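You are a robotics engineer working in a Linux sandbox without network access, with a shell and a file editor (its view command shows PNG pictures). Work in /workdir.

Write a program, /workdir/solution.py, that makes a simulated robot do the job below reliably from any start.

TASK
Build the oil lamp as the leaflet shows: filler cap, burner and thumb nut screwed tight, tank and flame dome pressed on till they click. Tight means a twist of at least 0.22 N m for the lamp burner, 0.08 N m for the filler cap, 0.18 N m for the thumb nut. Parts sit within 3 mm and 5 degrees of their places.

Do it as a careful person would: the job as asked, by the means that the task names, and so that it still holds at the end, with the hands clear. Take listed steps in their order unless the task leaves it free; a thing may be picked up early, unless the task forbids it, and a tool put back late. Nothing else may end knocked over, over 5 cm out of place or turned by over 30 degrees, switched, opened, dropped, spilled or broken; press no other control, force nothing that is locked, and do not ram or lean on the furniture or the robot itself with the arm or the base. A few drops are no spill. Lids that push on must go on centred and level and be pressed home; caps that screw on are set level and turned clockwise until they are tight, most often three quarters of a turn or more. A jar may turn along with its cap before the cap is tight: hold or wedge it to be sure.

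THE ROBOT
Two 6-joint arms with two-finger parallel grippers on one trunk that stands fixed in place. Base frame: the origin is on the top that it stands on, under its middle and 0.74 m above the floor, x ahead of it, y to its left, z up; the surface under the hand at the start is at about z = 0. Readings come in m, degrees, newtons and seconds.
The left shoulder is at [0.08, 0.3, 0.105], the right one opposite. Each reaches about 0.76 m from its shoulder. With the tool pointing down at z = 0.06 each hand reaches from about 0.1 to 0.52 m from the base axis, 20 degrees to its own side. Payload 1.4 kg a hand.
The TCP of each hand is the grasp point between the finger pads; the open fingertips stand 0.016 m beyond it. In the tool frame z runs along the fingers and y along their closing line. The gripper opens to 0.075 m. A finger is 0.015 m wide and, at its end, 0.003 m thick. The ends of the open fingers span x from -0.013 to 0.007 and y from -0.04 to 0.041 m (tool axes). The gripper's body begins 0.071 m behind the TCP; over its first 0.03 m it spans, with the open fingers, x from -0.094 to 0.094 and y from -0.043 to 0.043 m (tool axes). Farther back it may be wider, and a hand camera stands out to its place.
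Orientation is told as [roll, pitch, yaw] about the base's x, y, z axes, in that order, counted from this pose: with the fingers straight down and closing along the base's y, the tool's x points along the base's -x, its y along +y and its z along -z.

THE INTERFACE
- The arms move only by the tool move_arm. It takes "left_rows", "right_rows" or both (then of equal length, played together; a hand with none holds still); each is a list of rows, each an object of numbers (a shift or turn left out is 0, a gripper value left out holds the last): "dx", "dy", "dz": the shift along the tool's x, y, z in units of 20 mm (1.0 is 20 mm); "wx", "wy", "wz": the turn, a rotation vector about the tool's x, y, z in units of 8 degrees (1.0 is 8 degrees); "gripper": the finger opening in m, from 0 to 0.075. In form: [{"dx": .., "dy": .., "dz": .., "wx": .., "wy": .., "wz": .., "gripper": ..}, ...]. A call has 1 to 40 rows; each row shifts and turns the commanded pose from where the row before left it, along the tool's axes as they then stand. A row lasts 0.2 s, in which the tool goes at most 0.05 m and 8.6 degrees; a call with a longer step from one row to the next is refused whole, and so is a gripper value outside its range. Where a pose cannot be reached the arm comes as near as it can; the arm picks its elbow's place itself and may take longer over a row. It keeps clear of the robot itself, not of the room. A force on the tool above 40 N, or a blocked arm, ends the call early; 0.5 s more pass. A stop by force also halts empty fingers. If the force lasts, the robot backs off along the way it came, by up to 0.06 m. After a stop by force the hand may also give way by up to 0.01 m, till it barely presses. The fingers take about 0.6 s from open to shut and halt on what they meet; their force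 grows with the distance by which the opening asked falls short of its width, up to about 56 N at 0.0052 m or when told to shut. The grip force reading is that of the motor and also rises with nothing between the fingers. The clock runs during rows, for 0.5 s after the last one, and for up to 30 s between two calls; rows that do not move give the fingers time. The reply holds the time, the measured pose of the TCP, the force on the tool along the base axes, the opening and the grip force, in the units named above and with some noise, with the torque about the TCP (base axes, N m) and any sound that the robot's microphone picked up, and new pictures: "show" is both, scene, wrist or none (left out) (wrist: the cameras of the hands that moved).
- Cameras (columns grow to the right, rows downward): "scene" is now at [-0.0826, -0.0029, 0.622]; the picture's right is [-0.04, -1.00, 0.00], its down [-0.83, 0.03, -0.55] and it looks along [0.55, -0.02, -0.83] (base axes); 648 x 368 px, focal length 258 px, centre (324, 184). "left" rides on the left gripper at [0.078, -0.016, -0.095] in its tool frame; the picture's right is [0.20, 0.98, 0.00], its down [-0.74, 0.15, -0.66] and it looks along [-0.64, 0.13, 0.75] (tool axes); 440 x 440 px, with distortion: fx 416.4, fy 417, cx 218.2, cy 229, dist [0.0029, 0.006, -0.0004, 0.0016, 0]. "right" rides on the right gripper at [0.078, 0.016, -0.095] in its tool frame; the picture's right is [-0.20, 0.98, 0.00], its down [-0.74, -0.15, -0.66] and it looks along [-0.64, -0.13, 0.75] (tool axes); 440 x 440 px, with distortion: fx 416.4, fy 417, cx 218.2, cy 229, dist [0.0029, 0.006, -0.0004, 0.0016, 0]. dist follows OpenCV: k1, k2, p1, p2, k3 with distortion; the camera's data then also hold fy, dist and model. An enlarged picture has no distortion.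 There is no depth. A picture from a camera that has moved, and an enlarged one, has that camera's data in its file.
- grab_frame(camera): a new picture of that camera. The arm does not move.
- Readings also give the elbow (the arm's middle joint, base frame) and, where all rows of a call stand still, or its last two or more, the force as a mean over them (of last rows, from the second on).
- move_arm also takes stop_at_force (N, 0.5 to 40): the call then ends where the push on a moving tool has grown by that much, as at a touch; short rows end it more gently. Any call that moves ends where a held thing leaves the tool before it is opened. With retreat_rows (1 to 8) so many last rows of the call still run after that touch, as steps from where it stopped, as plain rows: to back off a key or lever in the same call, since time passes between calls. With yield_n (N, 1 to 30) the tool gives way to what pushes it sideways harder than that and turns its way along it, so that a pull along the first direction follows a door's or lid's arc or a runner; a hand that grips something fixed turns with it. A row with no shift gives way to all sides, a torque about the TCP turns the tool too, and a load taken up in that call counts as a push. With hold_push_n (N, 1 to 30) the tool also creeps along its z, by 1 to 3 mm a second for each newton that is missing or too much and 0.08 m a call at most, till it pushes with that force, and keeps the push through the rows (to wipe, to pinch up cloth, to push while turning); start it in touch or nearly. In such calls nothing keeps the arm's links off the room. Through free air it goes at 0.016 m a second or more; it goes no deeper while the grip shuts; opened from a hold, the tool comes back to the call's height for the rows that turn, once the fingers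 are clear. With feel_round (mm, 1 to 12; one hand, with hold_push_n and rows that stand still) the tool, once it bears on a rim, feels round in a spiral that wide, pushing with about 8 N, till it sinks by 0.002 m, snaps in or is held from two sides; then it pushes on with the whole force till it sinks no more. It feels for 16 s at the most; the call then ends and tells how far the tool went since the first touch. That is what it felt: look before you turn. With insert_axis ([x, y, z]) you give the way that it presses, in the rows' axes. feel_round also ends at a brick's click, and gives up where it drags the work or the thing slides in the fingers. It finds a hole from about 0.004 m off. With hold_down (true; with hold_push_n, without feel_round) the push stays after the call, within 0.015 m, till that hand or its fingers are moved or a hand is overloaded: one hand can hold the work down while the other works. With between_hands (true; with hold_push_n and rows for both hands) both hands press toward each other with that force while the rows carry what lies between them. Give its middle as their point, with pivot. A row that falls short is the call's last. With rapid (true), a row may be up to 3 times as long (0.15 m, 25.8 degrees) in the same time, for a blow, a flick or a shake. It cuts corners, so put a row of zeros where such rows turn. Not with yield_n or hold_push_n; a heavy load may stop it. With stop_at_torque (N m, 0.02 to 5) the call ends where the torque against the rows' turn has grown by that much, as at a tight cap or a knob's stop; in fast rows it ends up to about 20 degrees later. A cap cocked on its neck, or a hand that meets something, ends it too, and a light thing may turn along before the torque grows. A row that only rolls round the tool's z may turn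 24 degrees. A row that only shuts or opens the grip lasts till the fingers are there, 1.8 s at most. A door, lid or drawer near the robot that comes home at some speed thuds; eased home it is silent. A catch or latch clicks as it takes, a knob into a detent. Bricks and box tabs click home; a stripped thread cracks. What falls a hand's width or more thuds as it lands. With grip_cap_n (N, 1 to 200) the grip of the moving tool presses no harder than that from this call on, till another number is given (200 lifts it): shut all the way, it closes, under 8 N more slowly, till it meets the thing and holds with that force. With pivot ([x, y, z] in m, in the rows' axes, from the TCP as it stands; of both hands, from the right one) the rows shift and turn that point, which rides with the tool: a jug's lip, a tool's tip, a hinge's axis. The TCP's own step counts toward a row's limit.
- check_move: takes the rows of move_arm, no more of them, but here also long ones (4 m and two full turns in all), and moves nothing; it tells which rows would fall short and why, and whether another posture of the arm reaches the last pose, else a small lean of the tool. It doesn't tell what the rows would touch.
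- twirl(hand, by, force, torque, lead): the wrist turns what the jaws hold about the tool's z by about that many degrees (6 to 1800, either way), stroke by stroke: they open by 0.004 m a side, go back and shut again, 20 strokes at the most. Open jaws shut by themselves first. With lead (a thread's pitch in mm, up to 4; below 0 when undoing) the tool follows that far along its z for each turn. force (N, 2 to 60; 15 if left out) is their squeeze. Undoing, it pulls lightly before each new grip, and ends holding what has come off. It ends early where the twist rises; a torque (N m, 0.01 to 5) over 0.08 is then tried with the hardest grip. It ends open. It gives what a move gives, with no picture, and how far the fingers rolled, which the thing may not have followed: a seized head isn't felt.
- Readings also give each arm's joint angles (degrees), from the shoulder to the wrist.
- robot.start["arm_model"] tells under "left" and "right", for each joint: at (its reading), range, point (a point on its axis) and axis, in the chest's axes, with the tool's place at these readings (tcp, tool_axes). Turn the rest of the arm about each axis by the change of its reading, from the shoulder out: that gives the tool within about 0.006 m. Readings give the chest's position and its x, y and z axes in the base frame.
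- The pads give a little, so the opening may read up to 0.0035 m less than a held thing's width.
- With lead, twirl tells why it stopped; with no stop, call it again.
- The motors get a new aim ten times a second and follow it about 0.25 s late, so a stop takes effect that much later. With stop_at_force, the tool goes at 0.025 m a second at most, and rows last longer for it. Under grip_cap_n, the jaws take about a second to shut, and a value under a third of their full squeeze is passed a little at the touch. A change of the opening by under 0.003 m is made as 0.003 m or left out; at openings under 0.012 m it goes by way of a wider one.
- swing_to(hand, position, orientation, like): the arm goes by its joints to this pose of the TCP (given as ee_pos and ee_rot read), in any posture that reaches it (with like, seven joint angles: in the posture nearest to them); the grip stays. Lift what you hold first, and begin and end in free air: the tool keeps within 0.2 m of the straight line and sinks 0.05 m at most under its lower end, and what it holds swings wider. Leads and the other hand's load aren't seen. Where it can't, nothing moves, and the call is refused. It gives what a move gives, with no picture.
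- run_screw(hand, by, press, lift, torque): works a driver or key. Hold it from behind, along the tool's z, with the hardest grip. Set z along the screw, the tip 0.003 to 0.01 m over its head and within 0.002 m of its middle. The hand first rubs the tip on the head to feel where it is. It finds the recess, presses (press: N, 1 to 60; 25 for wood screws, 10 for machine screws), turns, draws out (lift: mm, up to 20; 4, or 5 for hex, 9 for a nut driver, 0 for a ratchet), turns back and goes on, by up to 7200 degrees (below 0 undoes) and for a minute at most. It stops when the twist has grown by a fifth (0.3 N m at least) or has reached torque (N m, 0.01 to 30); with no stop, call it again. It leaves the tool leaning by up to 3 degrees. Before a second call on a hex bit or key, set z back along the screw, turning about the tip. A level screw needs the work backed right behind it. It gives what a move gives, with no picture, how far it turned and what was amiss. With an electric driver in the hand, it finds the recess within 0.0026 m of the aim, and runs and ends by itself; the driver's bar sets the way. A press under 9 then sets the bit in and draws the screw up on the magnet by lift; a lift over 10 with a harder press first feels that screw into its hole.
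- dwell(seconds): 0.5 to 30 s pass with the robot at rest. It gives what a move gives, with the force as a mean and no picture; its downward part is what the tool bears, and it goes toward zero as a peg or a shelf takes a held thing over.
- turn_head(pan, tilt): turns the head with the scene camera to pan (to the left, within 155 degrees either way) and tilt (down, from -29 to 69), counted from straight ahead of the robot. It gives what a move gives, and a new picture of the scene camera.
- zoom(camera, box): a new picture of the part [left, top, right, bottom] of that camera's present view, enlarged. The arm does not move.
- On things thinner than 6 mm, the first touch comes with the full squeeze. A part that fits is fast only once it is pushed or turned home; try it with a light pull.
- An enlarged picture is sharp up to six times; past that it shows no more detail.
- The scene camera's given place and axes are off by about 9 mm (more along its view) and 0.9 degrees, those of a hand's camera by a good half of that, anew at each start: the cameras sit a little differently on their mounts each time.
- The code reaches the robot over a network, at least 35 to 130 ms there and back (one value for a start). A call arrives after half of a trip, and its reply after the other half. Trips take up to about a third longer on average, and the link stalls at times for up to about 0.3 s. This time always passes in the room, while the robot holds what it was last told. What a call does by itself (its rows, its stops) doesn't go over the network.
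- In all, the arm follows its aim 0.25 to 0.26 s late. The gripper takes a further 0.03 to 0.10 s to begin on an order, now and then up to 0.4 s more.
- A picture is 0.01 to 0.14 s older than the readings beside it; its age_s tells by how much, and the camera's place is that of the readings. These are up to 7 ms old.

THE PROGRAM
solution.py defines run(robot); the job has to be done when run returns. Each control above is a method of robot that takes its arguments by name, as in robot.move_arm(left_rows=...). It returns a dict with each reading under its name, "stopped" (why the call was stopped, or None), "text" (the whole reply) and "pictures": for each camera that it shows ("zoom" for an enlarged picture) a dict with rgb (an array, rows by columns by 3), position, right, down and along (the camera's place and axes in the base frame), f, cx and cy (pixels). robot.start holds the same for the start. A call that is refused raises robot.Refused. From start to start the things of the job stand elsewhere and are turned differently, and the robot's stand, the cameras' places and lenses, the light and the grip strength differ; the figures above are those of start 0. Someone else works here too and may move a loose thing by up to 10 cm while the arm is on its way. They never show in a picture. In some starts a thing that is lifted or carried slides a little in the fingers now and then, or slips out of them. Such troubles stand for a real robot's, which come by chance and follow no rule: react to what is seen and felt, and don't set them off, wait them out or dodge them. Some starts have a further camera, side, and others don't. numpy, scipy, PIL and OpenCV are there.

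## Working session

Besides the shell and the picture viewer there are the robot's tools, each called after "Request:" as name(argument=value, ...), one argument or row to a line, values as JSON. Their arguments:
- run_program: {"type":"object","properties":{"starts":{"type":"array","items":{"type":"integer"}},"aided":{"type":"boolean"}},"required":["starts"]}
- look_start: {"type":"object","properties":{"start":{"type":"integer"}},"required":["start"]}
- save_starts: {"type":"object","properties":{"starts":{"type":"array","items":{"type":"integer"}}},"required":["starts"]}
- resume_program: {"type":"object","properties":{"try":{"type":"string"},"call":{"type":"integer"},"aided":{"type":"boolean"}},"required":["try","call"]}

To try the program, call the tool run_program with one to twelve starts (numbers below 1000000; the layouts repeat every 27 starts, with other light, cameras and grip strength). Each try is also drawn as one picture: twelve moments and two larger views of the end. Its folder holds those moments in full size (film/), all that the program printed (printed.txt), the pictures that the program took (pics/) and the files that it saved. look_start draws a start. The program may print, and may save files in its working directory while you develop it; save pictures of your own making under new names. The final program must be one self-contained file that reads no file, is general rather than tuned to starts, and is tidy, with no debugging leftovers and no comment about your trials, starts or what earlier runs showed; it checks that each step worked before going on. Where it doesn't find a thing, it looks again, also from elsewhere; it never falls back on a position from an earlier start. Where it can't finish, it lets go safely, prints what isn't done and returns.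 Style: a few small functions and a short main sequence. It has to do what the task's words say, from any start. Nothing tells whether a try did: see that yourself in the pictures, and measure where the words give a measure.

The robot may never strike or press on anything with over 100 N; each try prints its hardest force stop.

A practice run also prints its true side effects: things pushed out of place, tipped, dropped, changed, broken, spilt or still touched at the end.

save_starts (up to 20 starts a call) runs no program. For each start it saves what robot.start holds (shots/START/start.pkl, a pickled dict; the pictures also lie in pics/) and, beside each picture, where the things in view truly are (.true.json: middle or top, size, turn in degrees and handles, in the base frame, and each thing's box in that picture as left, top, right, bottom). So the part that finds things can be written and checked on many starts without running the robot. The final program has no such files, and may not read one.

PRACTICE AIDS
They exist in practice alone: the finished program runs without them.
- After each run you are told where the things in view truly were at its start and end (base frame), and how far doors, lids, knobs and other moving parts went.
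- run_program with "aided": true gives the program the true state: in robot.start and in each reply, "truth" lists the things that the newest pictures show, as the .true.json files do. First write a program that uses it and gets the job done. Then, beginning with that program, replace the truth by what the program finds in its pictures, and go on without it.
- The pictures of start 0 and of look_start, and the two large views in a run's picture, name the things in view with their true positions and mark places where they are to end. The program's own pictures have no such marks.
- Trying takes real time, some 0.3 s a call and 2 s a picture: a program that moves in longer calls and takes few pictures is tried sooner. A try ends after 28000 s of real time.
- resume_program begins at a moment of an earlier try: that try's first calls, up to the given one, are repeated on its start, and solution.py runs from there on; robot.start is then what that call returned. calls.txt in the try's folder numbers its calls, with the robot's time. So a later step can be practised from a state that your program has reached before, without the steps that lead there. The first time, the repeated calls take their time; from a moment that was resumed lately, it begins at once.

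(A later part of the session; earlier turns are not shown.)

```bash
cd /workdir; cat src/a_geometry.py src/b_things.py
```

```text
"""Builds the oil lamp as the leaflet shows.

Every thing on the table has a mesh whose edges are fitted to the pictures.  One Kalman filter
holds the places of the things together with the errors of the arms and the cameras, so each
picture improves both.  Lengths are in m (shapes in mm) and angles in degrees.
"""
import collections
import itertools

import cv2
import numpy as np
from scipy.spatial import ConvexHull
from scipy.spatial.distance import cdist
from scipy.spatial.transform import Rotation

cv2.setNumThreads(1)
MM = 1e-3
UP = np.array([0.0, 0.0, 1.0])


class Trouble(Exception):
    """A step did not work out."""


# ---------------------------------------------------------------- poses

def turn(axis, degrees):
    """Pose that turns about the x, y or z axis (0, 1, 2)."""
    c, s = np.cos(np.radians(degrees)), np.sin(np.radians(degrees))
    i, j = (axis + 1) % 3, (axis + 2) % 3
    T = np.eye(4)
    T[i, i], T[i, j], T[j, i], T[j, j] = c, -s, s, c
    return T


def shift(x=0.0, y=0.0, z=0.0):
    T = np.eye(4)
    T[:3, 3] = x, y, z
    return T


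def inverse(T):
    out = np.eye(4)
    out[:3, :3] = T[:3, :3].T
    out[:3, 3] = -T[:3, :3].T @ T[:3, 3]
    return out


def carry(T, points):
    return np.asarray(points, float) @ T[:3, :3].T + T[:3, 3]


def nudged(T, step):
    """T turned about its own origin by step[:3] (radians) and shifted by step[3:]."""
    out = T.copy()
    out[:3, :3] = cv2.Rodrigues(np.array(step[:3], float))[0] @ T[:3, :3]
    out[:3, 3] += step[3:]
    return out


def between(A, B):
    """The step that nudges A into B."""
    return np.r_[Rotation.from_matrix(B[:3, :3] @ A[:3, :3].T).as_rotvec(), B[:3, 3] - A[:3, 3]]


def straight(A, B, step=0.01, angle=4.0):
    """Poses on the straight way from A (left out) to B."""
    d = between(A, B)
    n = int(np.ceil(max(length(d[3:]) / step, np.degrees(length(d[:3])) / angle, 1e-6)))
    return [nudged(A, d * (i + 1) / n) for i in range(n)]


def length(v):
    return np.sqrt(np.sum(np.square(v), axis=-1))


def unit(v):
    return v / np.maximum(length(v), 1e-12)[..., None]


def heading(v):
    return np.degrees(np.arctan2(v[1], v[0]))


def lean(T):
    """Angle between a pose's z axis and the vertical."""
    return np.degrees(np.arccos(np.clip(T[2, 2], -1, 1)))


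def wrapped(degrees):
    return (degrees + 180) % 360 - 180


def spun_like(T, other):
    """T turned about its own z axis till it is most like the other pose."""
    M = T[:3, :3].T @ other[:3, :3]
    return T @ turn(2, heading([M[0, 0] + M[1, 1], M[1, 0] - M[0, 1]]))


# ---------------------------------------------------------------- the arms' geometry

SIDE = {"left": -1, "right": 1}
DOWN = np.diag([-1.0, 1.0, -1.0, 1.0])
LOWEST = np.array([-148.0, -88, 18, -88, 2, -118])
HIGHEST = np.array([173.0, 118, 175, 88, 178, 118])
UPPER_ARM, FOREARM, WRIST, HAND = 0.264, (0.245, 0.06), 0.074, (0.044, 0.0, 0.1663)
LINK_MASSES = np.array([1.24, 0.85, 0.46, 0.35, 0.51])


def base_of(hand):
    return np.array([0.06, -0.3 * SIDE[hand], 0.105])


def chain(hand, q):
    """Pose of the TCP, and a point and the direction of each joint's axis."""
    s = SIDE[hand]
    foot = shift(*base_of(hand)) @ turn(2, s * q[0])
    shoulder = foot @ shift(0.02) @ turn(1, q[1])
    elbow = shoulder @ shift(z=UPPER_ARM) @ turn(1, q[2] - 90)
    pitch = elbow @ shift(FOREARM[0], 0, FOREARM[1]) @ turn(1, q[3] - 90)
    roll = pitch @ shift(z=-WRIST) @ turn(0, -s * (q[4] - 90)) @ turn(2, -s * q[5]) @ DOWN
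    points = np.array([T[:3, 3] for T in (foot, shoulder, elbow, pitch, roll, roll)])
    across = foot[:3, 1]
    axes = np.array([s * UP, across, across, across, -s * pitch[:3, 0], s * roll[:3, 2]])
    return roll @ shift(*HAND), points, axes


def tool_pose(hand, q):
    return chain(hand, q)[0]


def joints_for(hand, T):
    """Joint angles that give this pose of the TCP; NaN where it is out of reach."""
    s = SIDE[hand]
    wrist = T[:3, 3] - T[:3, :3] @ HAND - base_of(hand)
    azimuth = heading(wrist)
    M = turn(2, -azimuth) @ T @ DOWN
    pitch = np.arctan2(M[0, 2], M[2, 2])
    out = np.hypot(*wrist[:2]) - 0.02 + WRIST * np.sin(pitch)
    up = wrist[2] + WRIST * np.cos(pitch)
    fore = np.hypot(*FOREARM)
    cosine = (out ** 2 + up ** 2 - UPPER_ARM ** 2 - fore ** 2) / (2 * UPPER_ARM * fore)
    if abs(cosine) > 1:
        return np.full(6, np.nan)
    bend = np.arccos(cosine)
    shoulder = np.arctan2(out, up) - np.arctan2(fore * np.sin(bend), UPPER_ARM + fore * cosine)
    elbow = bend + np.arctan2(FOREARM[1], FOREARM[0])
    return np.degrees([s * np.radians(azimuth), shoulder, elbow, pitch + np.pi - shoulder - elbow,
                       np.pi / 2 + s * np.arcsin(np.clip(M[1, 2], -1, 1)), -s * np.arctan2(M[1, 0], M[1, 1])])


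def joint_room(q):
    """Degrees to the nearest end stop of a joint."""
    return np.nan_to_num(np.minimum(q - LOWEST, HIGHEST - q).min(), nan=-99.0)


def weight_torques(hand, q):
    """What the arm's own weight lays on each joint, in N m."""
    T, points, axes = chain(hand, q)
    middles = np.vstack([(points[1:4] + points[2:5]) / 2, points[4], points[4] + 0.084 * T[:3, 2]])
    borne = LINK_MASSES * (np.arange(1, 6) >= np.arange(6)[:, None])
    levers = borne @ middles - borne.sum(1)[:, None] * points
    return np.sum(axes * np.cross(levers, -9.81 * UP), axis=1)


def pose_of(position, rpy):
    return shift(*position) @ turn(2, rpy[2]) @ turn(1, rpy[1]) @ turn(0, rpy[0]) @ DOWN


def camera_pose(picture):
    u, _, v = np.linalg.svd(np.array([picture["right"], picture["down"], picture["along"]]).T)
    T = shift(*picture["position"])
    T[:3, :3] = u @ v
    return T


# ---------------------------------------------------------------- meshes

def skin(grid):
    """Solid from a grid of points that closes on itself both ways."""
    here = np.arange(grid.size // 3).reshape(grid.shape[:2])
    beside, above = np.roll(here, -1, 0), np.roll(here, -1, 1)
    across = np.roll(beside, -1, 1)
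    return grid.reshape(-1, 3), np.stack([here, beside, across, here, across, above], axis=-1).reshape(-1, 3)


def lathe(profile, at=(0, 0, 0), sides=36):
    """Solid of revolution from a closed, counter-clockwise loop of (radius, height)."""
    r, z = np.array(profile, float).T
    a = (np.arange(sides)[:, None] + 0.5) * 2 * np.pi / sides
    r = np.maximum(r, 0.01) * (np.sqrt(2) if sides == 4 else 1)
    return skin(np.stack([r * np.cos(a), r * np.sin(a), z + 0 * a], axis=-1) + at)


def loft(sections):
    """Solid through rectangles (z, x from, x to, y from, y to), listed by rising z."""
    rings = np.array([[(x1, y1, z), (x0, y1, z), (x0, y0, z), (x1, y0, z)] for z, x0, x1, y0, y1 in sections], float)
    first, last = (0.999 * ring.mean(0) + 0.001 * ring for ring in rings[[0, -1]])
    return skin(np.array([first, *rings, last]).swapaxes(0, 1))


def hull(points):
    points = np.array(points, float)
    solid = ConvexHull(points)
    a, b, c = points[solid.simplices.T]
    outward = np.sum(np.cross(b - a, c - a) * solid.equations[:, :3], axis=1) > 0
    return points, np.where(outward[:, None], solid.simplices, solid.simplices[:, ::-1])


def corners(xs, ys, zs):
    return np.array(list(itertools.product(xs, ys, zs)), float)


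def box(xs, ys, zs, rounding=0.0):
    if not rounding:
        return hull(corners(xs, ys, zs))
    octant = unit(np.array([v for v in itertools.product(range(4), repeat=3) if sum(v) == 3], float))
    signs = corners((-1, 1), (-1, 1), (-1, 1))
    return hull((corners(xs, ys, zs)[:, None] + rounding * signs[:, None] * (octant - 1)).reshape(-1, 3))


def placed(T, solid):
    return carry(T, solid[0]), solid[1]


class Mesh:
    """Triangles of several solids (given in mm), with the two faces that meet at each edge."""

    def __init__(self, *solids):
        starts = np.cumsum([0] + [len(points) for points, _ in solids])
        self.points = np.vstack([points for points, _ in solids]) * MM
        self.faces = np.vstack([faces + start for (_, faces), start in zip(solids, starts)])
        a, b, c = self.points[self.faces.T]
        normals = np.cross(b - a, c - a)
        self.normals, self.areas, self.middles = unit(normals), length(normals) / 2, (a + b + c) / 3
        ends = np.sort(np.stack([self.faces, np.roll(self.faces, -1, 1)], axis=-1).reshape(-1, 2))
        order = np.lexsort(ends.T)
        self.edges, self.sides = ends[order[::2]], order.reshape(-1, 2) // 3
        self.sharp = np.sum(np.prod(self.normals[self.sides], axis=1), axis=1) < np.cos(np.radians(40))
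        self.centre = (self.points.min(0) + self.points.max(0)) / 2
        self.radius = length(self.points - self.centre).max()

    def facing(self, eye):
        return np.sum(self.normals * (eye - self.middles), axis=1) > 0

    def outline(self, eye, count):
        """Points spread over the edges that may show from eye: edge numbers and fractions."""
        front = self.facing(eye)[self.sides]
        chosen = np.flatnonzero((front[:, 0] != front[:, 1]) | (self.sharp & front.any(1)))
        a, b = self.points[self.edges[chosen].T]
        seen = length(unit(a - eye) - unit(b - eye))
        ends = np.cumsum(seen)
        along = (np.arange(count) + 0.5) * ends[-1] / count
        i = np.searchsorted(ends, along)
        return chosen[i], 1 - (ends[i] - along) / seen[i]

    def samples(self, count, eye=None):
        """Points spread over the faces, or over those that are turned to eye."""
        slant = 1 if eye is None else np.maximum(np.sum(self.normals * unit(eye - self.middles), axis=1), 0)
        seen = np.cumsum(self.areas * slant)
        faces = self.faces[np.searchsorted(seen, (np.arange(count) + 0.5) * seen[-1] / count)]
        shares = np.random.default_rng(0).dirichlet((1.5, 1.5, 1.5), count)
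        return np.sum(self.points[faces] * shares[..., None], axis=1)

    def hides(self, T, points):
        """Which points lie behind the mesh, with T and the points in a camera's frame."""
        centre = carry(T, self.centre)
        beside = length(np.cross(unit(points), centre)) > self.radius
        hidden = np.zeros(len(points), bool)
        if beside.all():
            return hidden
        a, b, c = carry(T, self.points)[self.faces[self.facing(inverse(T)[:3, 3])].T]
        planes = [np.cross(b, a), np.cross(c, b), np.cross(a, c)]
        rays = points[~beside]
        ray, face = np.nonzero((rays @ planes[0].T >= 0) & (rays @ planes[1].T >= 0) & (rays @ planes[2].T >= 0))
        share = np.sum(a * planes[1], axis=1)[face] / np.sum(rays[ray] * sum(planes)[face], axis=1)
        hidden[np.flatnonzero(~beside)[ray[(1 - share) * length(rays[ray]) > 0.3 * MM]]] = True
        return hidden
from a_geometry import *


# ---------------------------------------------------------------- the things

TABLE_TINT = np.array([0.12, -0.13, 4.95])
COLOURS = {  # ranges of log red/green, log green/blue and log brightness, relative to the table's
    "black": ((-0.15, -0.06), (0.1, 0.22), (-1.5, -0.55)),
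    "green": ((-1.0, -0.5), (0.25, 0.6), (-1.0, 0.0)),
    "red": ((0.6, 1.3), (0.05, 0.32), (-1.0, -0.1)),
    "brass": ((0.08, 0.35), (0.7, 1.7), (-1.3, 0.1)),
    "copper": ((0.33, 0.65), (0.28, 0.65), (-1.2, -0.1)),
    "cork": ((0.09, 0.18), (0.45, 0.6), (-0.6, 0.1)),
    "wood": ((-0.04, 0.04), (0.34, 0.46), (-0.6, 0.15)),
    "white": ((-0.12, -0.04), (0.16, 0.28), (-0.1, 0.6)),
    "glass": ((-0.13, -0.055), (0.025, 0.1), (-0.45, -0.05)),
    "table": ((-0.02, 0.02), (-0.03, 0.04), (-0.7, 0.3)),
}


class Thing:
    """A part, a fixture, a hand or a camera, posed in its parent's frame."""

    def __init__(self, name, mesh=None, colour=None, blocks=()):
        self.name, self.mesh, self.colour, self.blocks = name, mesh, colour, list(blocks)
        self.parent = self.local = self.slot = self.q = self.table = self.lens = None
        self.mounted = False


def block(xs, ys, zs, T=np.eye(4), rounded=False):
    """A box (mm) that the arms keep clear of."""
    low, high = np.array([xs, ys, zs], float).T * MM
    return T @ shift(*(low + high) / 2), (high - low) / 2, rounded


def drum(radius, zs, x=0, y=0, T=np.eye(4)):
    """An upright cylinder (mm) that the arms keep clear of."""
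    return block((x - radius, x + radius), (y - radius, y + radius), zs, T, True)


def make_stand():
    def clip(T, half, out):
        return placed(T, loft([(z, -half, half, out + lead, out + 3) for z, lead in ((5, 0), (18, 0), (23.5, 2.9))]))

    bay = shift(0, -32)
    clips = [clip(bay @ turn(2, a) @ shift(x), 12, 29.8) for a in (0, 180) for x in (-42, 42)]
    clips += [clip(bay @ turn(2, a), 16.8, 66.1) for a in (90, 270)]
    post = lathe([(0, 5), (7, 5), (7, 151), (4, 151), (4, 197.4), (2.9, 199.2), (0, 199.2)], (-16, 61, 0), 4)
    stud = lathe([(0, 190), (2.95, 190), (2.95, 210), (2, 211), (0, 211)], (-16, 61, 0), 16)
    return Thing("stand", Mesh(box((-81, 81), (-79, 79), (0, 10), 1.5), post, stud, *clips), "black",
                 [block((-81, 81), (-79, 79), (0, 10)), block((-69, 69), (-62, -2), (10, 23.5)),
                  block((-23, -9), (54, 68), (10, 151)), block((-20, -12), (57, 65), (151, 211))])


def make_tank():
    neck = lathe([(7.7, 40), (16.9, 40), (16.9, 64.2), (15.1, 66), (7.7, 66)], (-16, 0, 0))
    filler = lathe([(5.4, 40), (7.7, 40), (7.7, 59), (6.6, 60), (5.4, 60)], (46, 0, 0), 24)
    return Thing("tank", Mesh(box((-65, 65), (-29, 29), (0, 49.9), 3.5), neck, filler), "green",
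                 [block((-65, 65), (-29, 29), (0, 50)), drum(17, (50, 66), -16), drum(8, (50, 60), 46)])


def make_reflector():
    facing = turn(0, 90)
    dish = lathe([(0, 29.3), (25, 31.1), (50, 36.5), (50, 37.6), (25, 32.2), (0, 30.4)], (0, -6.9, 0), 24)
    sleeve = lathe([(4.25, 0), (7.75, 0), (7.75, 48.1), (4.25, 48.1)], sides=4)
    return Thing("reflector", Mesh(sleeve, box((-6, 6), (-29.6, -7), (0.1, 3.4)), placed(facing, dish)), "mirror",
                 [block((-8, 8), (-8, 8), (0, 48)), drum(50, (35, 38), 0, -7, facing), drum(35, (29, 35), 0, -7, facing)])


def make_rack():
    socket = lathe([(5.5, 5), (13, 5), (13, 38.5), (5.5, 38.5)], sides=20)
    peg = lathe([(0, 5), (7, 5), (7, 69), (3.9, 69), (3.9, 98), (0, 98)], (-80, 25, 0), 4)
    rails = [((x - 2, x + 2), (-17, 17), (5, 18)) for x in (50, 90)]
    board = ((-124, 114), (-43, 43), (0, 8))
    return Thing("rack", Mesh(box(*board, 1.5), socket, peg, *(box(*rail) for rail in rails)), "wood",
                 [block(*board), drum(13, (8, 38.5)), block((-87, -73), (18, 32), (8, 98)), *(block(*r) for r in rails)])


def make_leaflet():
    sheet = hull([(x, y + dy, z) for x in (-210, 210) for y, z in ((-95, 1.5), (55.5, 262)) for dy in (0, 1)])
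    leaning = shift(0, -0.096) @ turn(0, -30)
    return Thing("leaflet", Mesh(sheet), "white",
                 [block((-210, 210), (0, 80), (0, 305), leaning), block((-210, 210), (-10, 100), (0, 150))])


def make_trunk():
    drums = [(55, (0, 15), 0, 0), (42, (0, 700), -12, 0), (60, (0, 150), 60, 300), (60, (0, 150), 60, -300)]
    plates = [((22, 98), (y - 100, y + 100), (0, 6)) for y in (-300, 300)]
    solids = [lathe([(0, 0), (r, 0), (r, min(top, 300)), (0, min(top, 300))], (x, y, 0), 12) for r, (_, top), x, y in drums]
    return Thing("trunk", Mesh(*solids, *(box(*plate) for plate in plates)), "black",
                 [drum(*d) for d in drums] + [block(*plate) for plate in plates])


def make_round(name, colour, profile, *drums, sides=36):
    return Thing(name, Mesh(lathe(profile, sides=sides)), colour, [drum(r, (z0, z1)) for r, z0, z1 in drums])


def make_things():
    return [
        make_leaflet(), make_stand(), make_tank(), make_rack(),
        make_round("cap", "red", [(0, 0), (12.4, 0), (12.4, 10.9), (12.2, 10.9), (12.2, 13.1), (12, 13.8),
                                  (11.5, 14.3), (10.8, 14.5), (0, 14.5)], (12.5, 0, 15)),
        make_round("washer", "cork", [(17.75, 0), (25, 0), (25, 3.5), (17.75, 3.5)], (25, 0, 3.5)),
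        make_round("burner", "brass", [(0, 0), (22, 0), (22, 18), (16, 18), (16, 24), (13, 24), (13, 33), (12, 34),
                                       (8, 34), (8, 44), (6.75, 44), (5.5, 38), (5.5, 20), (0, 20)],
                   (22, 0, 18), (16, 18, 24), (13, 24, 34), (8, 34, 44)),
        make_round("wick", "white", [(0, 0), (3, 0), (4.55, 3), (4.55, 101), (3, 104), (0, 104)], (4.5, 0, 104), sides=16),
        make_round("collar", "brass", [(16.6, 0), (29, 0), (29, 19.1), (28.1, 19.6), (26.2, 16), (26.2, 4), (16.6, 4)],
                   (29, 0, 20)),
        make_round("dome", "copper", [(7, 0), (18, 0), (18, 25), (15.2, 34), (9.05, 39.2), (7, 38.15)], (18, 0, 39)),
        make_round("nut", "brass", [(3.3, 0), (7.5, 0), (7.5, 4.2), (12.8, 4.2), (12.8, 14), (3.3, 14)], (13, 0, 14)),
        make_round("chimney", "glass", [(0, 0), (25.4, 0), (25.4, 25.5), (33.2, 43.5), (36, 60.5), (32.6, 78.3),
                                        (22.5, 104.8), (19.9, 119.5), (19.9, 160), (0, 160)],
                   (26, 0, 28), (36, 28, 85), (30, 85, 100), (23, 100, 115), (20, 115, 160)),
        make_reflector(),
    ]


FINGER = [(-62, -70, 5.9, 1.8, 24.9), (-54.3, -66.6, 6.4, 3.3, 24.9), (-12.2, -29.2, 6.4, 0.75, 7.4),
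          (6.1, -13.1, 6.2, 0, 4.2), (16, -4.9, 5.5, 0.2, 2.9)]


def finger_mesh(gap):
    half = gap / MM / 2
    return Mesh(loft([(z, x0, x1, half + y0, half + y1) for z, x0, x1, y0, y1 in FINGER]),
                loft([(z, x0, x1, -half - y1, -half - y0) for z, x0, x1, y0, y1 in FINGER]))


FINGER_BALLS = np.array([(x, y, z, r) for z, y, r, xs in (
    (13, 1.5, 3, (3, -3)), (5, 2, 3.5, (3, -4, -10)), (-3, 2.5, 4, (2, -8, -17)), (-12, 4, 5, (1, -11, -24)),
    (-25, 7, 8, (-1, -17, -33)), (-41, 11, 10, (-4, -25, -46)), (-59, 14, 12, (-6, -32, -58, -84))) for x in xs]) * MM
BODY_BALLS = np.array([(x, y, -92, 23) for x in (-72, -44, -16) for y in (-24, 24)]
                      + [(-44, 0, z, 38) for z in (-125, -160)]) * MM
STALK_BALLS = np.array([(82, 16, -102, 23), (55, 11, -112, 12), (30, 7, -120, 12), (5, 3, -128, 12)]) * MM
LINK_BALLS = [(1, 2, 0.5, 45), (1, 2, 0.75, 45), (2, 3, 0, 60), (2, 3, 0.25, 55), (2, 3, 0.5, 50), (2, 3, 0.75, 50),
              (3, 4, 0, 55), (3, 4, 1, 45)]


def hand_balls(hand, gap):
    """Balls (x, y, z, radius) that cover the gripper and its camera, in the tool's frame."""
    finger = FINGER_BALLS + (0, gap / 2, 0, 0)
    return np.vstack([finger, finger * (1, -1, 1, 1), BODY_BALLS, STALK_BALLS * (1, SIDE[hand], 1, 1)])


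def arm_balls(hand, q, balls):
    """Those balls, and others along the arm's links and round its wrist motor, in the base frame."""
    T, joints, axes = chain(hand, q)
    links = [(*joints[a] + share * (joints[b] - joints[a]), r * MM) for a, b, share, r in LINK_BALLS]
    motor = [(*joints[i] - 0.06 * SIDE[hand] * axes[4], 0.04) for i in (3, 4)]
    return np.vstack([np.c_[carry(T, balls[:, :3]), balls[:, 3]], motor, links])
```

```bash
cd /workdir; cat src/c_vision.py
```

```text
from b_things import *


# ---------------------------------------------------------------- pictures

class Picture:
    """A picture without distortion from the camera that the Thing `camera` stands for."""

    def __init__(self, camera, data):
        self.camera, self.f, self.centre = camera, float(data["f"]), np.array([data["cx"], data["cy"]], float)
        self.rgb = cv2.GaussianBlur(np.asarray(data["rgb"], np.float32), (0, 0), 0.8)
        self.size = np.array(self.rgb.shape[1::-1])
        grey = self.rgb.mean(2, keepdims=True)
        vivid = 2 * self.rgb - 1.3 * grey
        scale = 0.5 / (cv2.GaussianBlur(grey, (0, 0), 2.5)[..., None] + 40)
        self.slopes = [cv2.Sobel(vivid, -1, *way, ksize=1) * scale for way in ((1, 0), (0, 1))]
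        self.faint = 0.012 + 2 * np.median(np.hypot(*map(length, self.slopes)))
        self.maps = {}

    def pixels(self, points):
        return points[..., :2] / np.maximum(points[..., 2:], 1e-3) * self.f + self.centre

    def holds(self, uv, border=2):
        return np.all((uv >= border) & (uv < self.size - border), axis=-1)

    def read(self, image, uv):
        """The image's values at an array of pixel places."""
        flat = uv.reshape(-1, 2).astype(np.float32)
        rows = np.resize(flat, (len(flat) // 1024 + 1, 1024, 2))
        values = cv2.remap(image, rows, None, cv2.INTER_LINEAR).reshape(-1, *image.shape[2:])
        return values[:len(flat)].reshape(uv.shape[:-1] + image.shape[2:])

    def steps(self, uv, normals, reach):
        """Edges met within reach along each normal: their offsets and strengths (0 to 1)."""
        offsets = np.arange(-reach, reach + 1.0)
        along = normals[:, ::-1] * (1, -1)
        lines = uv[:, None] + offsets[:, None] * normals[:, None]
        gx, gy = (sum(self.read(g, lines + k * along[:, None]) for k in (-2, 0, 2)) / 3 for g in self.slopes)
        nx, ny = normals.T[..., None, None]
        size, askew = length(gx * nx + gy * ny), length(gx * ny - gy * nx)
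        before, here, after = size[:, :-2], size[:, 1:-1], size[:, 2:]
        strength = np.maximum(here - 1.5 * askew[:, 1:-1], 0) * ((here > before) & (here >= after))
        fraction = 0.5 * (after - before) / np.maximum(2 * here - before - after, 1e-9)
        return offsets[1:-1] + np.clip(fraction, -0.5, 0.5), strength ** 2 / (strength ** 2 + self.faint ** 2)

    def grain(self, blur):
        """The direction of the edges near each pixel, as cosine and sine of its double."""
        if blur not in self.maps:
            gx, gy = self.slopes
            xx, yy, xy = (np.sum(a * b, axis=2) for a, b in ((gx, gx), (gy, gy), (gx, gy)))
            pair = np.dstack([xx - yy, 2 * xy]) / (xx + yy + self.faint ** 2)[..., None]
            self.maps[blur] = cv2.GaussianBlur(pair, (0, 0), blur) * np.hypot(1, 0.7 * blur)
        return self.maps[blur]

    def tints(self):
        """Red against green, green against blue and brightness, all relative to the table's."""
        if "tints" not in self.maps:
            r, g, b = np.log(self.rgb + 8).transpose(2, 0, 1)
            tints = np.dstack([r - g, g - b, (r + g + b) / 3])
            table = (tints[..., 0] > 0) & (tints[..., 1] < -0.06) & (self.rgb.mean(2) > 60)
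            if table.mean() > 0.1 or self.camera.table is None:
                self.camera.table = np.median(tints[table], axis=0) if table.any() else TABLE_TINT
            self.maps["tints"] = tints - self.camera.table.astype(np.float32)
        return self.maps["tints"]

    def likeness(self, colour):
        """How well each pixel suits a colour (0 to 1); a mirror may show any."""
        if colour == "mirror":
            return 1 - 0.4 * self.likeness("table")
        if colour not in self.maps:
            low, high = np.array(COLOURS[colour], np.float32).T
            beyond = np.maximum(np.maximum(low - self.tints(), self.tints() - high), 0) / np.float32([0.04, 0.04, 0.15])
            self.maps[colour] = np.exp(-0.5 * np.sum(beyond ** 2, axis=2))
        return self.maps[colour]


# ---------------------------------------------------------------- what is known

JOINT_OFFSETS = np.radians([1.2, 0.7, 0.7, 2.2, 1.0, 2.5])
JOINT_GIVE = np.radians([0, 0.035, 0.05, 0.55, 0.7, 0])
JOINT_SLACK = np.radians([0.06, 0.06, 0.06, 0.1, 0.1, 0.1])


def doubt(tilt=0.0, yaw=0.0, across=0.0, up=0.0):
    """Standard deviations of a pose, from degrees and mm."""
    return np.r_[np.radians([tilt, tilt, yaw]), np.array([across, across, up]) * MM]


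def skew(v):
    return np.array([[0, -v[2], v[1]], [v[2], 0, -v[0]], [-v[1], v[0], 0]])


class World:
    """The things, and a Kalman filter over the errors of their poses and of the arms' joints."""

    def __init__(self):
        self.things = {}
        self.x = np.zeros(0)
        self.P = np.zeros((0, 0))

    def add(self, thing, size=6):
        thing.slot = slice(len(self.x), len(self.x) + size)
        self.x, self.P = np.pad(self.x, (0, size)), np.pad(self.P, (0, size))
        self.things[thing.name] = thing
        return thing

    def add_hand(self, name, q):
        hand = self.add(Thing(name), 18)
        hand.q = q
        self.forget(hand, np.r_[JOINT_OFFSETS, 0.25 * JOINT_GIVE, JOINT_SLACK])
        self.x[hand.slot][6:12] = JOINT_GIVE
        return hand

    def forget(self, thing, sigma):
        self.x[thing.slot], self.P[thing.slot], self.P[:, thing.slot] = 0, 0, 0
        self.loosen(thing, sigma)

    def loosen(self, thing, sigma):
        self.P[thing.slot, thing.slot] += np.diag(np.square(sigma))

    def put(self, thing, T, sigma, parent=None):
        """The thing is at T in its parent's frame, give or take sigma."""
        thing.parent, thing.local = parent, T
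        self.forget(thing, sigma)

    def hand_over(self, thing, parent, sigma):
        """The thing stays where it is and moves with another parent from now on."""
        self.put(thing, inverse(self.pose(parent)) @ self.pose(thing), sigma, parent)

    def moved(self, hand, q):
        """New readings of an arm: the farther it went, the more its slack has changed."""
        way = np.abs(q - hand.q)
        keep = np.exp(-np.minimum(way, 1) * 0.15 - way.max() / 40)
        slack = np.arange(hand.slot.stop - 6, hand.slot.stop)
        self.x[slack] *= keep
        self.P[slack] *= keep[:, None]
        self.P[:, slack] *= keep
        self.P[slack, slack] += (1 - keep ** 2) * JOINT_SLACK ** 2
        hand.q = q

    def age(self, camera):
        """A little fresh doubt before each picture keeps the filter willing to learn."""
        self.loosen(camera, doubt(0.02, 0.02, 0.04, 0.04))
        if camera.parent:
            self.loosen(camera.parent, np.r_[0.015 * JOINT_OFFSETS, np.zeros(12)])

    def joint_errors(self, hand, q):
        offset, give, slack = self.x[hand.slot].reshape(3, 6)
        return np.degrees(offset + give * weight_torques(hand.name, q) + slack)

    def placed(self):
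        return [thing for thing in self.things.values() if thing.local is not None]

    def pose(self, thing):
        if thing is None:
            return np.eye(4)
        if thing.q is not None:
            return tool_pose(thing.name, thing.q + self.joint_errors(thing, thing.q))
        return self.pose(thing.parent) @ nudged(thing.local, self.x[thing.slot])

    def seen_from(self, other, thing):
        return inverse(self.pose(other)) @ self.pose(thing)

    def twists(self, thing):
        """How each state turns and shifts the thing, about the base's origin."""
        if thing is None:
            return np.zeros((6, len(self.x)))
        J = self.twists(thing.parent)
        if thing.q is not None:
            _, points, axes = chain(thing.name, thing.q + self.joint_errors(thing, thing.q))
            joints = np.vstack([axes.T, np.cross(points, axes).T])
            J[:, thing.slot] = np.hstack([joints, joints * weight_torques(thing.name, thing.q), joints])
        else:
            R = self.pose(thing.parent)[:3, :3]
            J[:, thing.slot] = np.block([[R, 0 * R], [skew(self.pose(thing)[:3, 3]) @ R, R]])
        return J

    def relative_twists(self, other, thing):
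        """The same relative to another thing, in that one's frame."""
        T = inverse(self.pose(other))
        R = T[:3, :3]
        return np.block([[R, 0 * R], [skew(T[:3, 3]) @ R, R]]) @ (self.twists(thing) - self.twists(other))

    def spread(self, other, thing, point):
        """Covariance of a point of the thing, in the other thing's frame."""
        at = carry(self.seen_from(other, thing), point)
        G = np.hstack([-skew(at), np.eye(3)]) @ self.relative_twists(other, thing)
        return G @ self.P @ G.T

    # ------------------------------------------------------------ fitting

    def arms_before(self, camera):
        """Middles (camera frame) and radii of the balls that cover the arms before a camera."""
        balls = np.vstack([arm_balls(hand.name, hand.q + self.joint_errors(hand, hand.q),
                                     hand_balls(hand.name, 0)[2 * len(FINGER_BALLS):])
                           for hand in self.things.values() if hand.q is not None and hand is not camera.parent])
        at = carry(inverse(self.pose(camera)), balls[:, :3])
        return at[at[:, 2] > 0.02], balls[at[:, 2] > 0.02, 3]

    def in_sight(self, picture, points):
        """Which points (camera frame) are in the picture with nothing known before them."""
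        seen = picture.holds(picture.pixels(points), 4) & (points[:, 2] > 0.02)
        for thing in self.placed():
            if thing.mesh and thing.colour != "glass":
                seen[seen] = ~thing.mesh.hides(self.seen_from(picture.camera, thing), points[seen])
        at, radii = self.arms_before(picture.camera)
        before = length(at) < length(points)[:, None]
        return seen & ~np.any(before & (length(np.cross(unit(points)[:, None], at)) < radii), axis=1)

    def edge_points(self, picture, thing, count=400):
        """Visible points on the thing's edges, in its own frame, with their normals in the picture."""
        T = self.seen_from(picture.camera, thing)
        points, normals = edge_points(picture, thing.mesh, T, count)
        seen = self.in_sight(picture, carry(T, points))
        return points[seen], normals[seen]

    def slide(self, picture, thing):
        """Coarse match: moves the estimate across the picture to where its edges suit best."""
        points, normals = self.edge_points(picture, thing, 200)
        if len(points) < 12:
            return
        at = carry(self.seen_from(picture.camera, thing), points)
        G = self.relative_twists(picture.camera, thing)
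        middle = at.mean(0)
        H = picture.f / middle[2] * np.c_[np.eye(2), -middle[:2] / middle[2]] @ np.c_[-skew(middle), np.eye(3)] @ G
        S = H @ self.P @ H.T + np.eye(2)
        reach = np.minimum(3.5 * np.sqrt(np.diag(S)), 200)
        step = max(1.5, reach.max() / 30)
        shifts = corners(*(np.arange(-(r // step), r // step + 1) * step for r in reach), [0])[:, :2]
        gain = self.P @ H.T @ np.linalg.inv(S)
        twists = shifts @ (G @ gain).T
        uv = picture.pixels(at + np.cross(twists[:, None, :3], at) + twists[:, None, 3:])
        score = match(picture, uv, normals, round(step)) - 0.005 * np.sum(shifts @ np.linalg.inv(S) * shifts, axis=1)
        self.x = self.x + gain @ shifts[np.argmax(score)]

    def refine(self, picture, thing, prior, widths):
        """Pulls the thing's edges onto the picture's, with ever less tolerance; gives their support."""
        points, normals = self.edge_points(picture, thing)
        if len(points) < 25:
            return None
        at = carry(self.seen_from(picture.camera, thing), points)
        start = picture.pixels(at)
        noise = np.hypot(0.7, 0.2 * MM * picture.f / at[:, 2].mean())
        offsets, strengths = picture.steps(start, normals, int(3 * noise * widths[0]) + 2)
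        for width in widths:
            at = carry(self.seen_from(picture.camera, thing), points)
            gaps = offsets - np.sum((picture.pixels(at) - start) * normals, axis=1)[:, None]
            near = strengths * np.exp(-0.5 * (gaps / (noise * width)) ** 2)
            gap, support = np.take_along_axis(gaps, near.argmax(1)[:, None], 1)[:, 0], near.max(1)
            pull = picture.f / at[:, 2:] * np.c_[normals, -np.sum(normals * at[:, :2], axis=1) / at[:, 2]]
            A = np.c_[np.cross(at, pull), pull]
            weights = support / (support + 0.2) * min(1, 40 / len(points)) / (noise ** 2 * max(width, 1))
            G = self.relative_twists(picture.camera, thing)
            information = A.T @ (weights[:, None] * A)
            gain = self.P @ G.T @ np.linalg.inv(np.eye(6) + information @ G @ self.P @ G.T)
            self.x = prior + gain @ A.T @ (weights * (gap + A @ G @ (self.x - prior)))
        return support.mean(), self.P - gain @ information @ G @ self.P

    def fit(self, picture, thing, least=0.45, wide=6.0):
        """Fits the thing to the picture and keeps the result if it is good; gives its quality."""
        prior, middle = self.x, carry(self.seen_from(picture.camera, thing), thing.mesh.centre)
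        if not picture.holds(picture.pixels(middle), -picture.f * thing.mesh.radius / max(middle[2], 0.02)):
            return 0.0
        self.slide(picture, thing)
        for widths in ([wide, wide, 0.7 * wide, 0.5 * wide], [0.5 * wide, 2, 2, 1.5], [1.5, 1, 1, 1]):
            result = self.refine(picture, thing, prior, widths)
            if result is None:
                self.x = prior
                return 0.0
        quality, P = result
        change = self.x - prior
        surprise = change @ np.linalg.pinv(self.P, 1e-10, hermitian=True) @ change
        if quality < least or surprise > 40:
            self.x = prior
            return 0.0
        self.P = (P + P.T) / 2
        return quality

    # ------------------------------------------------------------ searching

    def colour_share(self, picture, thing):
        """How much of the thing's visible surface has the colour that it should have."""
        T = self.seen_from(picture.camera, thing)
        points = carry(T, thing.mesh.samples(150, inverse(T)[:3, 3]))
        points = points[self.in_sight(picture, points)]
        return picture.read(picture.likeness(thing.colour), picture.pixels(points)).mean() if len(points) else 0.0

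    def covered(self, picture):
        """Mask of the pixels that show things already known."""
        mask = np.zeros(picture.rgb.shape[:2], np.uint8)
        for at, radius in zip(*self.arms_before(picture.camera)):
            cv2.circle(mask, picture.pixels(at).astype(int).tolist(), int(picture.f * radius * length(at) / at[2] ** 2), 1, -1)
        for thing in self.placed():
            if thing.mesh:
                points = carry(self.seen_from(picture.camera, thing), thing.mesh.points)
                for face in thing.mesh.faces[np.all(points[thing.mesh.faces, 2] > 0.02, axis=1)]:
                    cv2.fillConvexPoly(mask, picture.pixels(points[face]).astype(np.int32), 1)
        return cv2.dilate(mask, np.ones((7, 7), np.uint8))

    def guesses(self, picture, thing, rests, spots, step):
        """Scores and poses, best first, of the thing lying in one of the rests at one of the spots."""
        view = inverse(self.pose(picture.camera))
        mesh, likeness, fresh = thing.mesh, picture.likeness(thing.colour), 1 - np.float32(0.6) * self.covered(picture)
        middles = carry(view, spots + carry(rests[0], mesh.centre))
        if not len(spots) or middles[:, 2].max() < 0.03:
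            return []
        scale = picture.f / np.median(middles[middles[:, 2] > 0.03, 2])
        nearby = cv2.blur(likeness, (int(1.2 * mesh.radius * scale) + 1,) * 2)
        spots = spots[(picture.read(nearby, picture.pixels(middles)) > 0.06) & (middles[:, 2] > 0.03)]
        cell = np.unique(spots // (0.16 * picture.f / scale), axis=0, return_inverse=True)[1].ravel()
        found = []
        for group, rest in itertools.product([spots[cell == c] for c in np.unique(cell)], rests):
            T = view @ shift(*group.mean(0)) @ rest
            eye, moves = inverse(T)[:3, 3], (group - group.mean(0))[:, None] @ view[:3, :3].T
            inside = carry(T, mesh.samples(40, eye))
            colour = picture.read(likeness, picture.pixels(inside[~mesh.hides(T, inside)] + moves)).mean(1)
            good = np.flatnonzero(colour > max(0.12, 0.5 * colour.max()))
            if len(good):
                points, normals = edge_points(picture, mesh, T, 120)
                seen = ~mesh.hides(T, carry(T, points))
                uv = picture.pixels(carry(T, points[seen]) + moves[good])
                score = match(picture, uv, normals[seen], int(np.ceil(0.7 * step * scale))) + 0.3 * colour[good]
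                score *= picture.read(fresh, uv).mean(1)
                found.append((score.max(), shift(*group[good[score.argmax()]]) @ rest))
        return sorted(found, key=lambda guess: -guess[0])

    def search(self, picture, thing, rests, spots, step, doubt_of, tries):
        """Tries the best guesses in turn; gives the merit and the fitted pose of each."""
        saved = self.x.copy(), self.P.copy(), thing.parent, thing.local
        tried, results = [], []
        for _, T in self.guesses(picture, thing, rests, spots, step):
            if len(tried) < tries and all(apart(thing.mesh, T, other) > 0.3 * thing.mesh.radius for other in tried):
                tried.append(T)
                self.put(thing, T, doubt_of(thing, T))
                quality = self.fit(picture, thing, 0.2)
                if quality:
                    results.append((quality * (0.4 + 0.6 * self.colour_share(picture, thing)), self.pose(thing)))
                self.x, self.P, thing.parent, thing.local = saved[0].copy(), saved[1].copy(), *saved[2:]
        return sorted(results, key=lambda result: -result[0])


def apart(mesh, A, B):
    """How far the mesh's points lie apart in two poses, on average."""
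    return length(carry(A, mesh.points[::7]) - carry(B, mesh.points[::7])).mean()


def edge_points(picture, mesh, T, count):
    """Points on the edges of a mesh posed at T before the camera, and their normals in the picture."""
    edges, fractions = mesh.outline(inverse(T)[:3, 3], count)
    a, b = mesh.points[mesh.edges[edges].T]
    along = unit(picture.pixels(carry(T, b)) - picture.pixels(carry(T, a)))
    return a + fractions[:, None] * (b - a), along[:, ::-1] * (1, -1)


def match(picture, uv, normals, blur):
    """How well edges with these normals suit the picture, for each set of pixel places."""
    nx, ny = normals.T
    return np.mean(np.minimum(np.sum(picture.read(picture.grain(blur), uv) * np.c_[nx * nx - ny * ny, 2 * nx * ny],
                                     axis=-1), 0.8), axis=-1)
```

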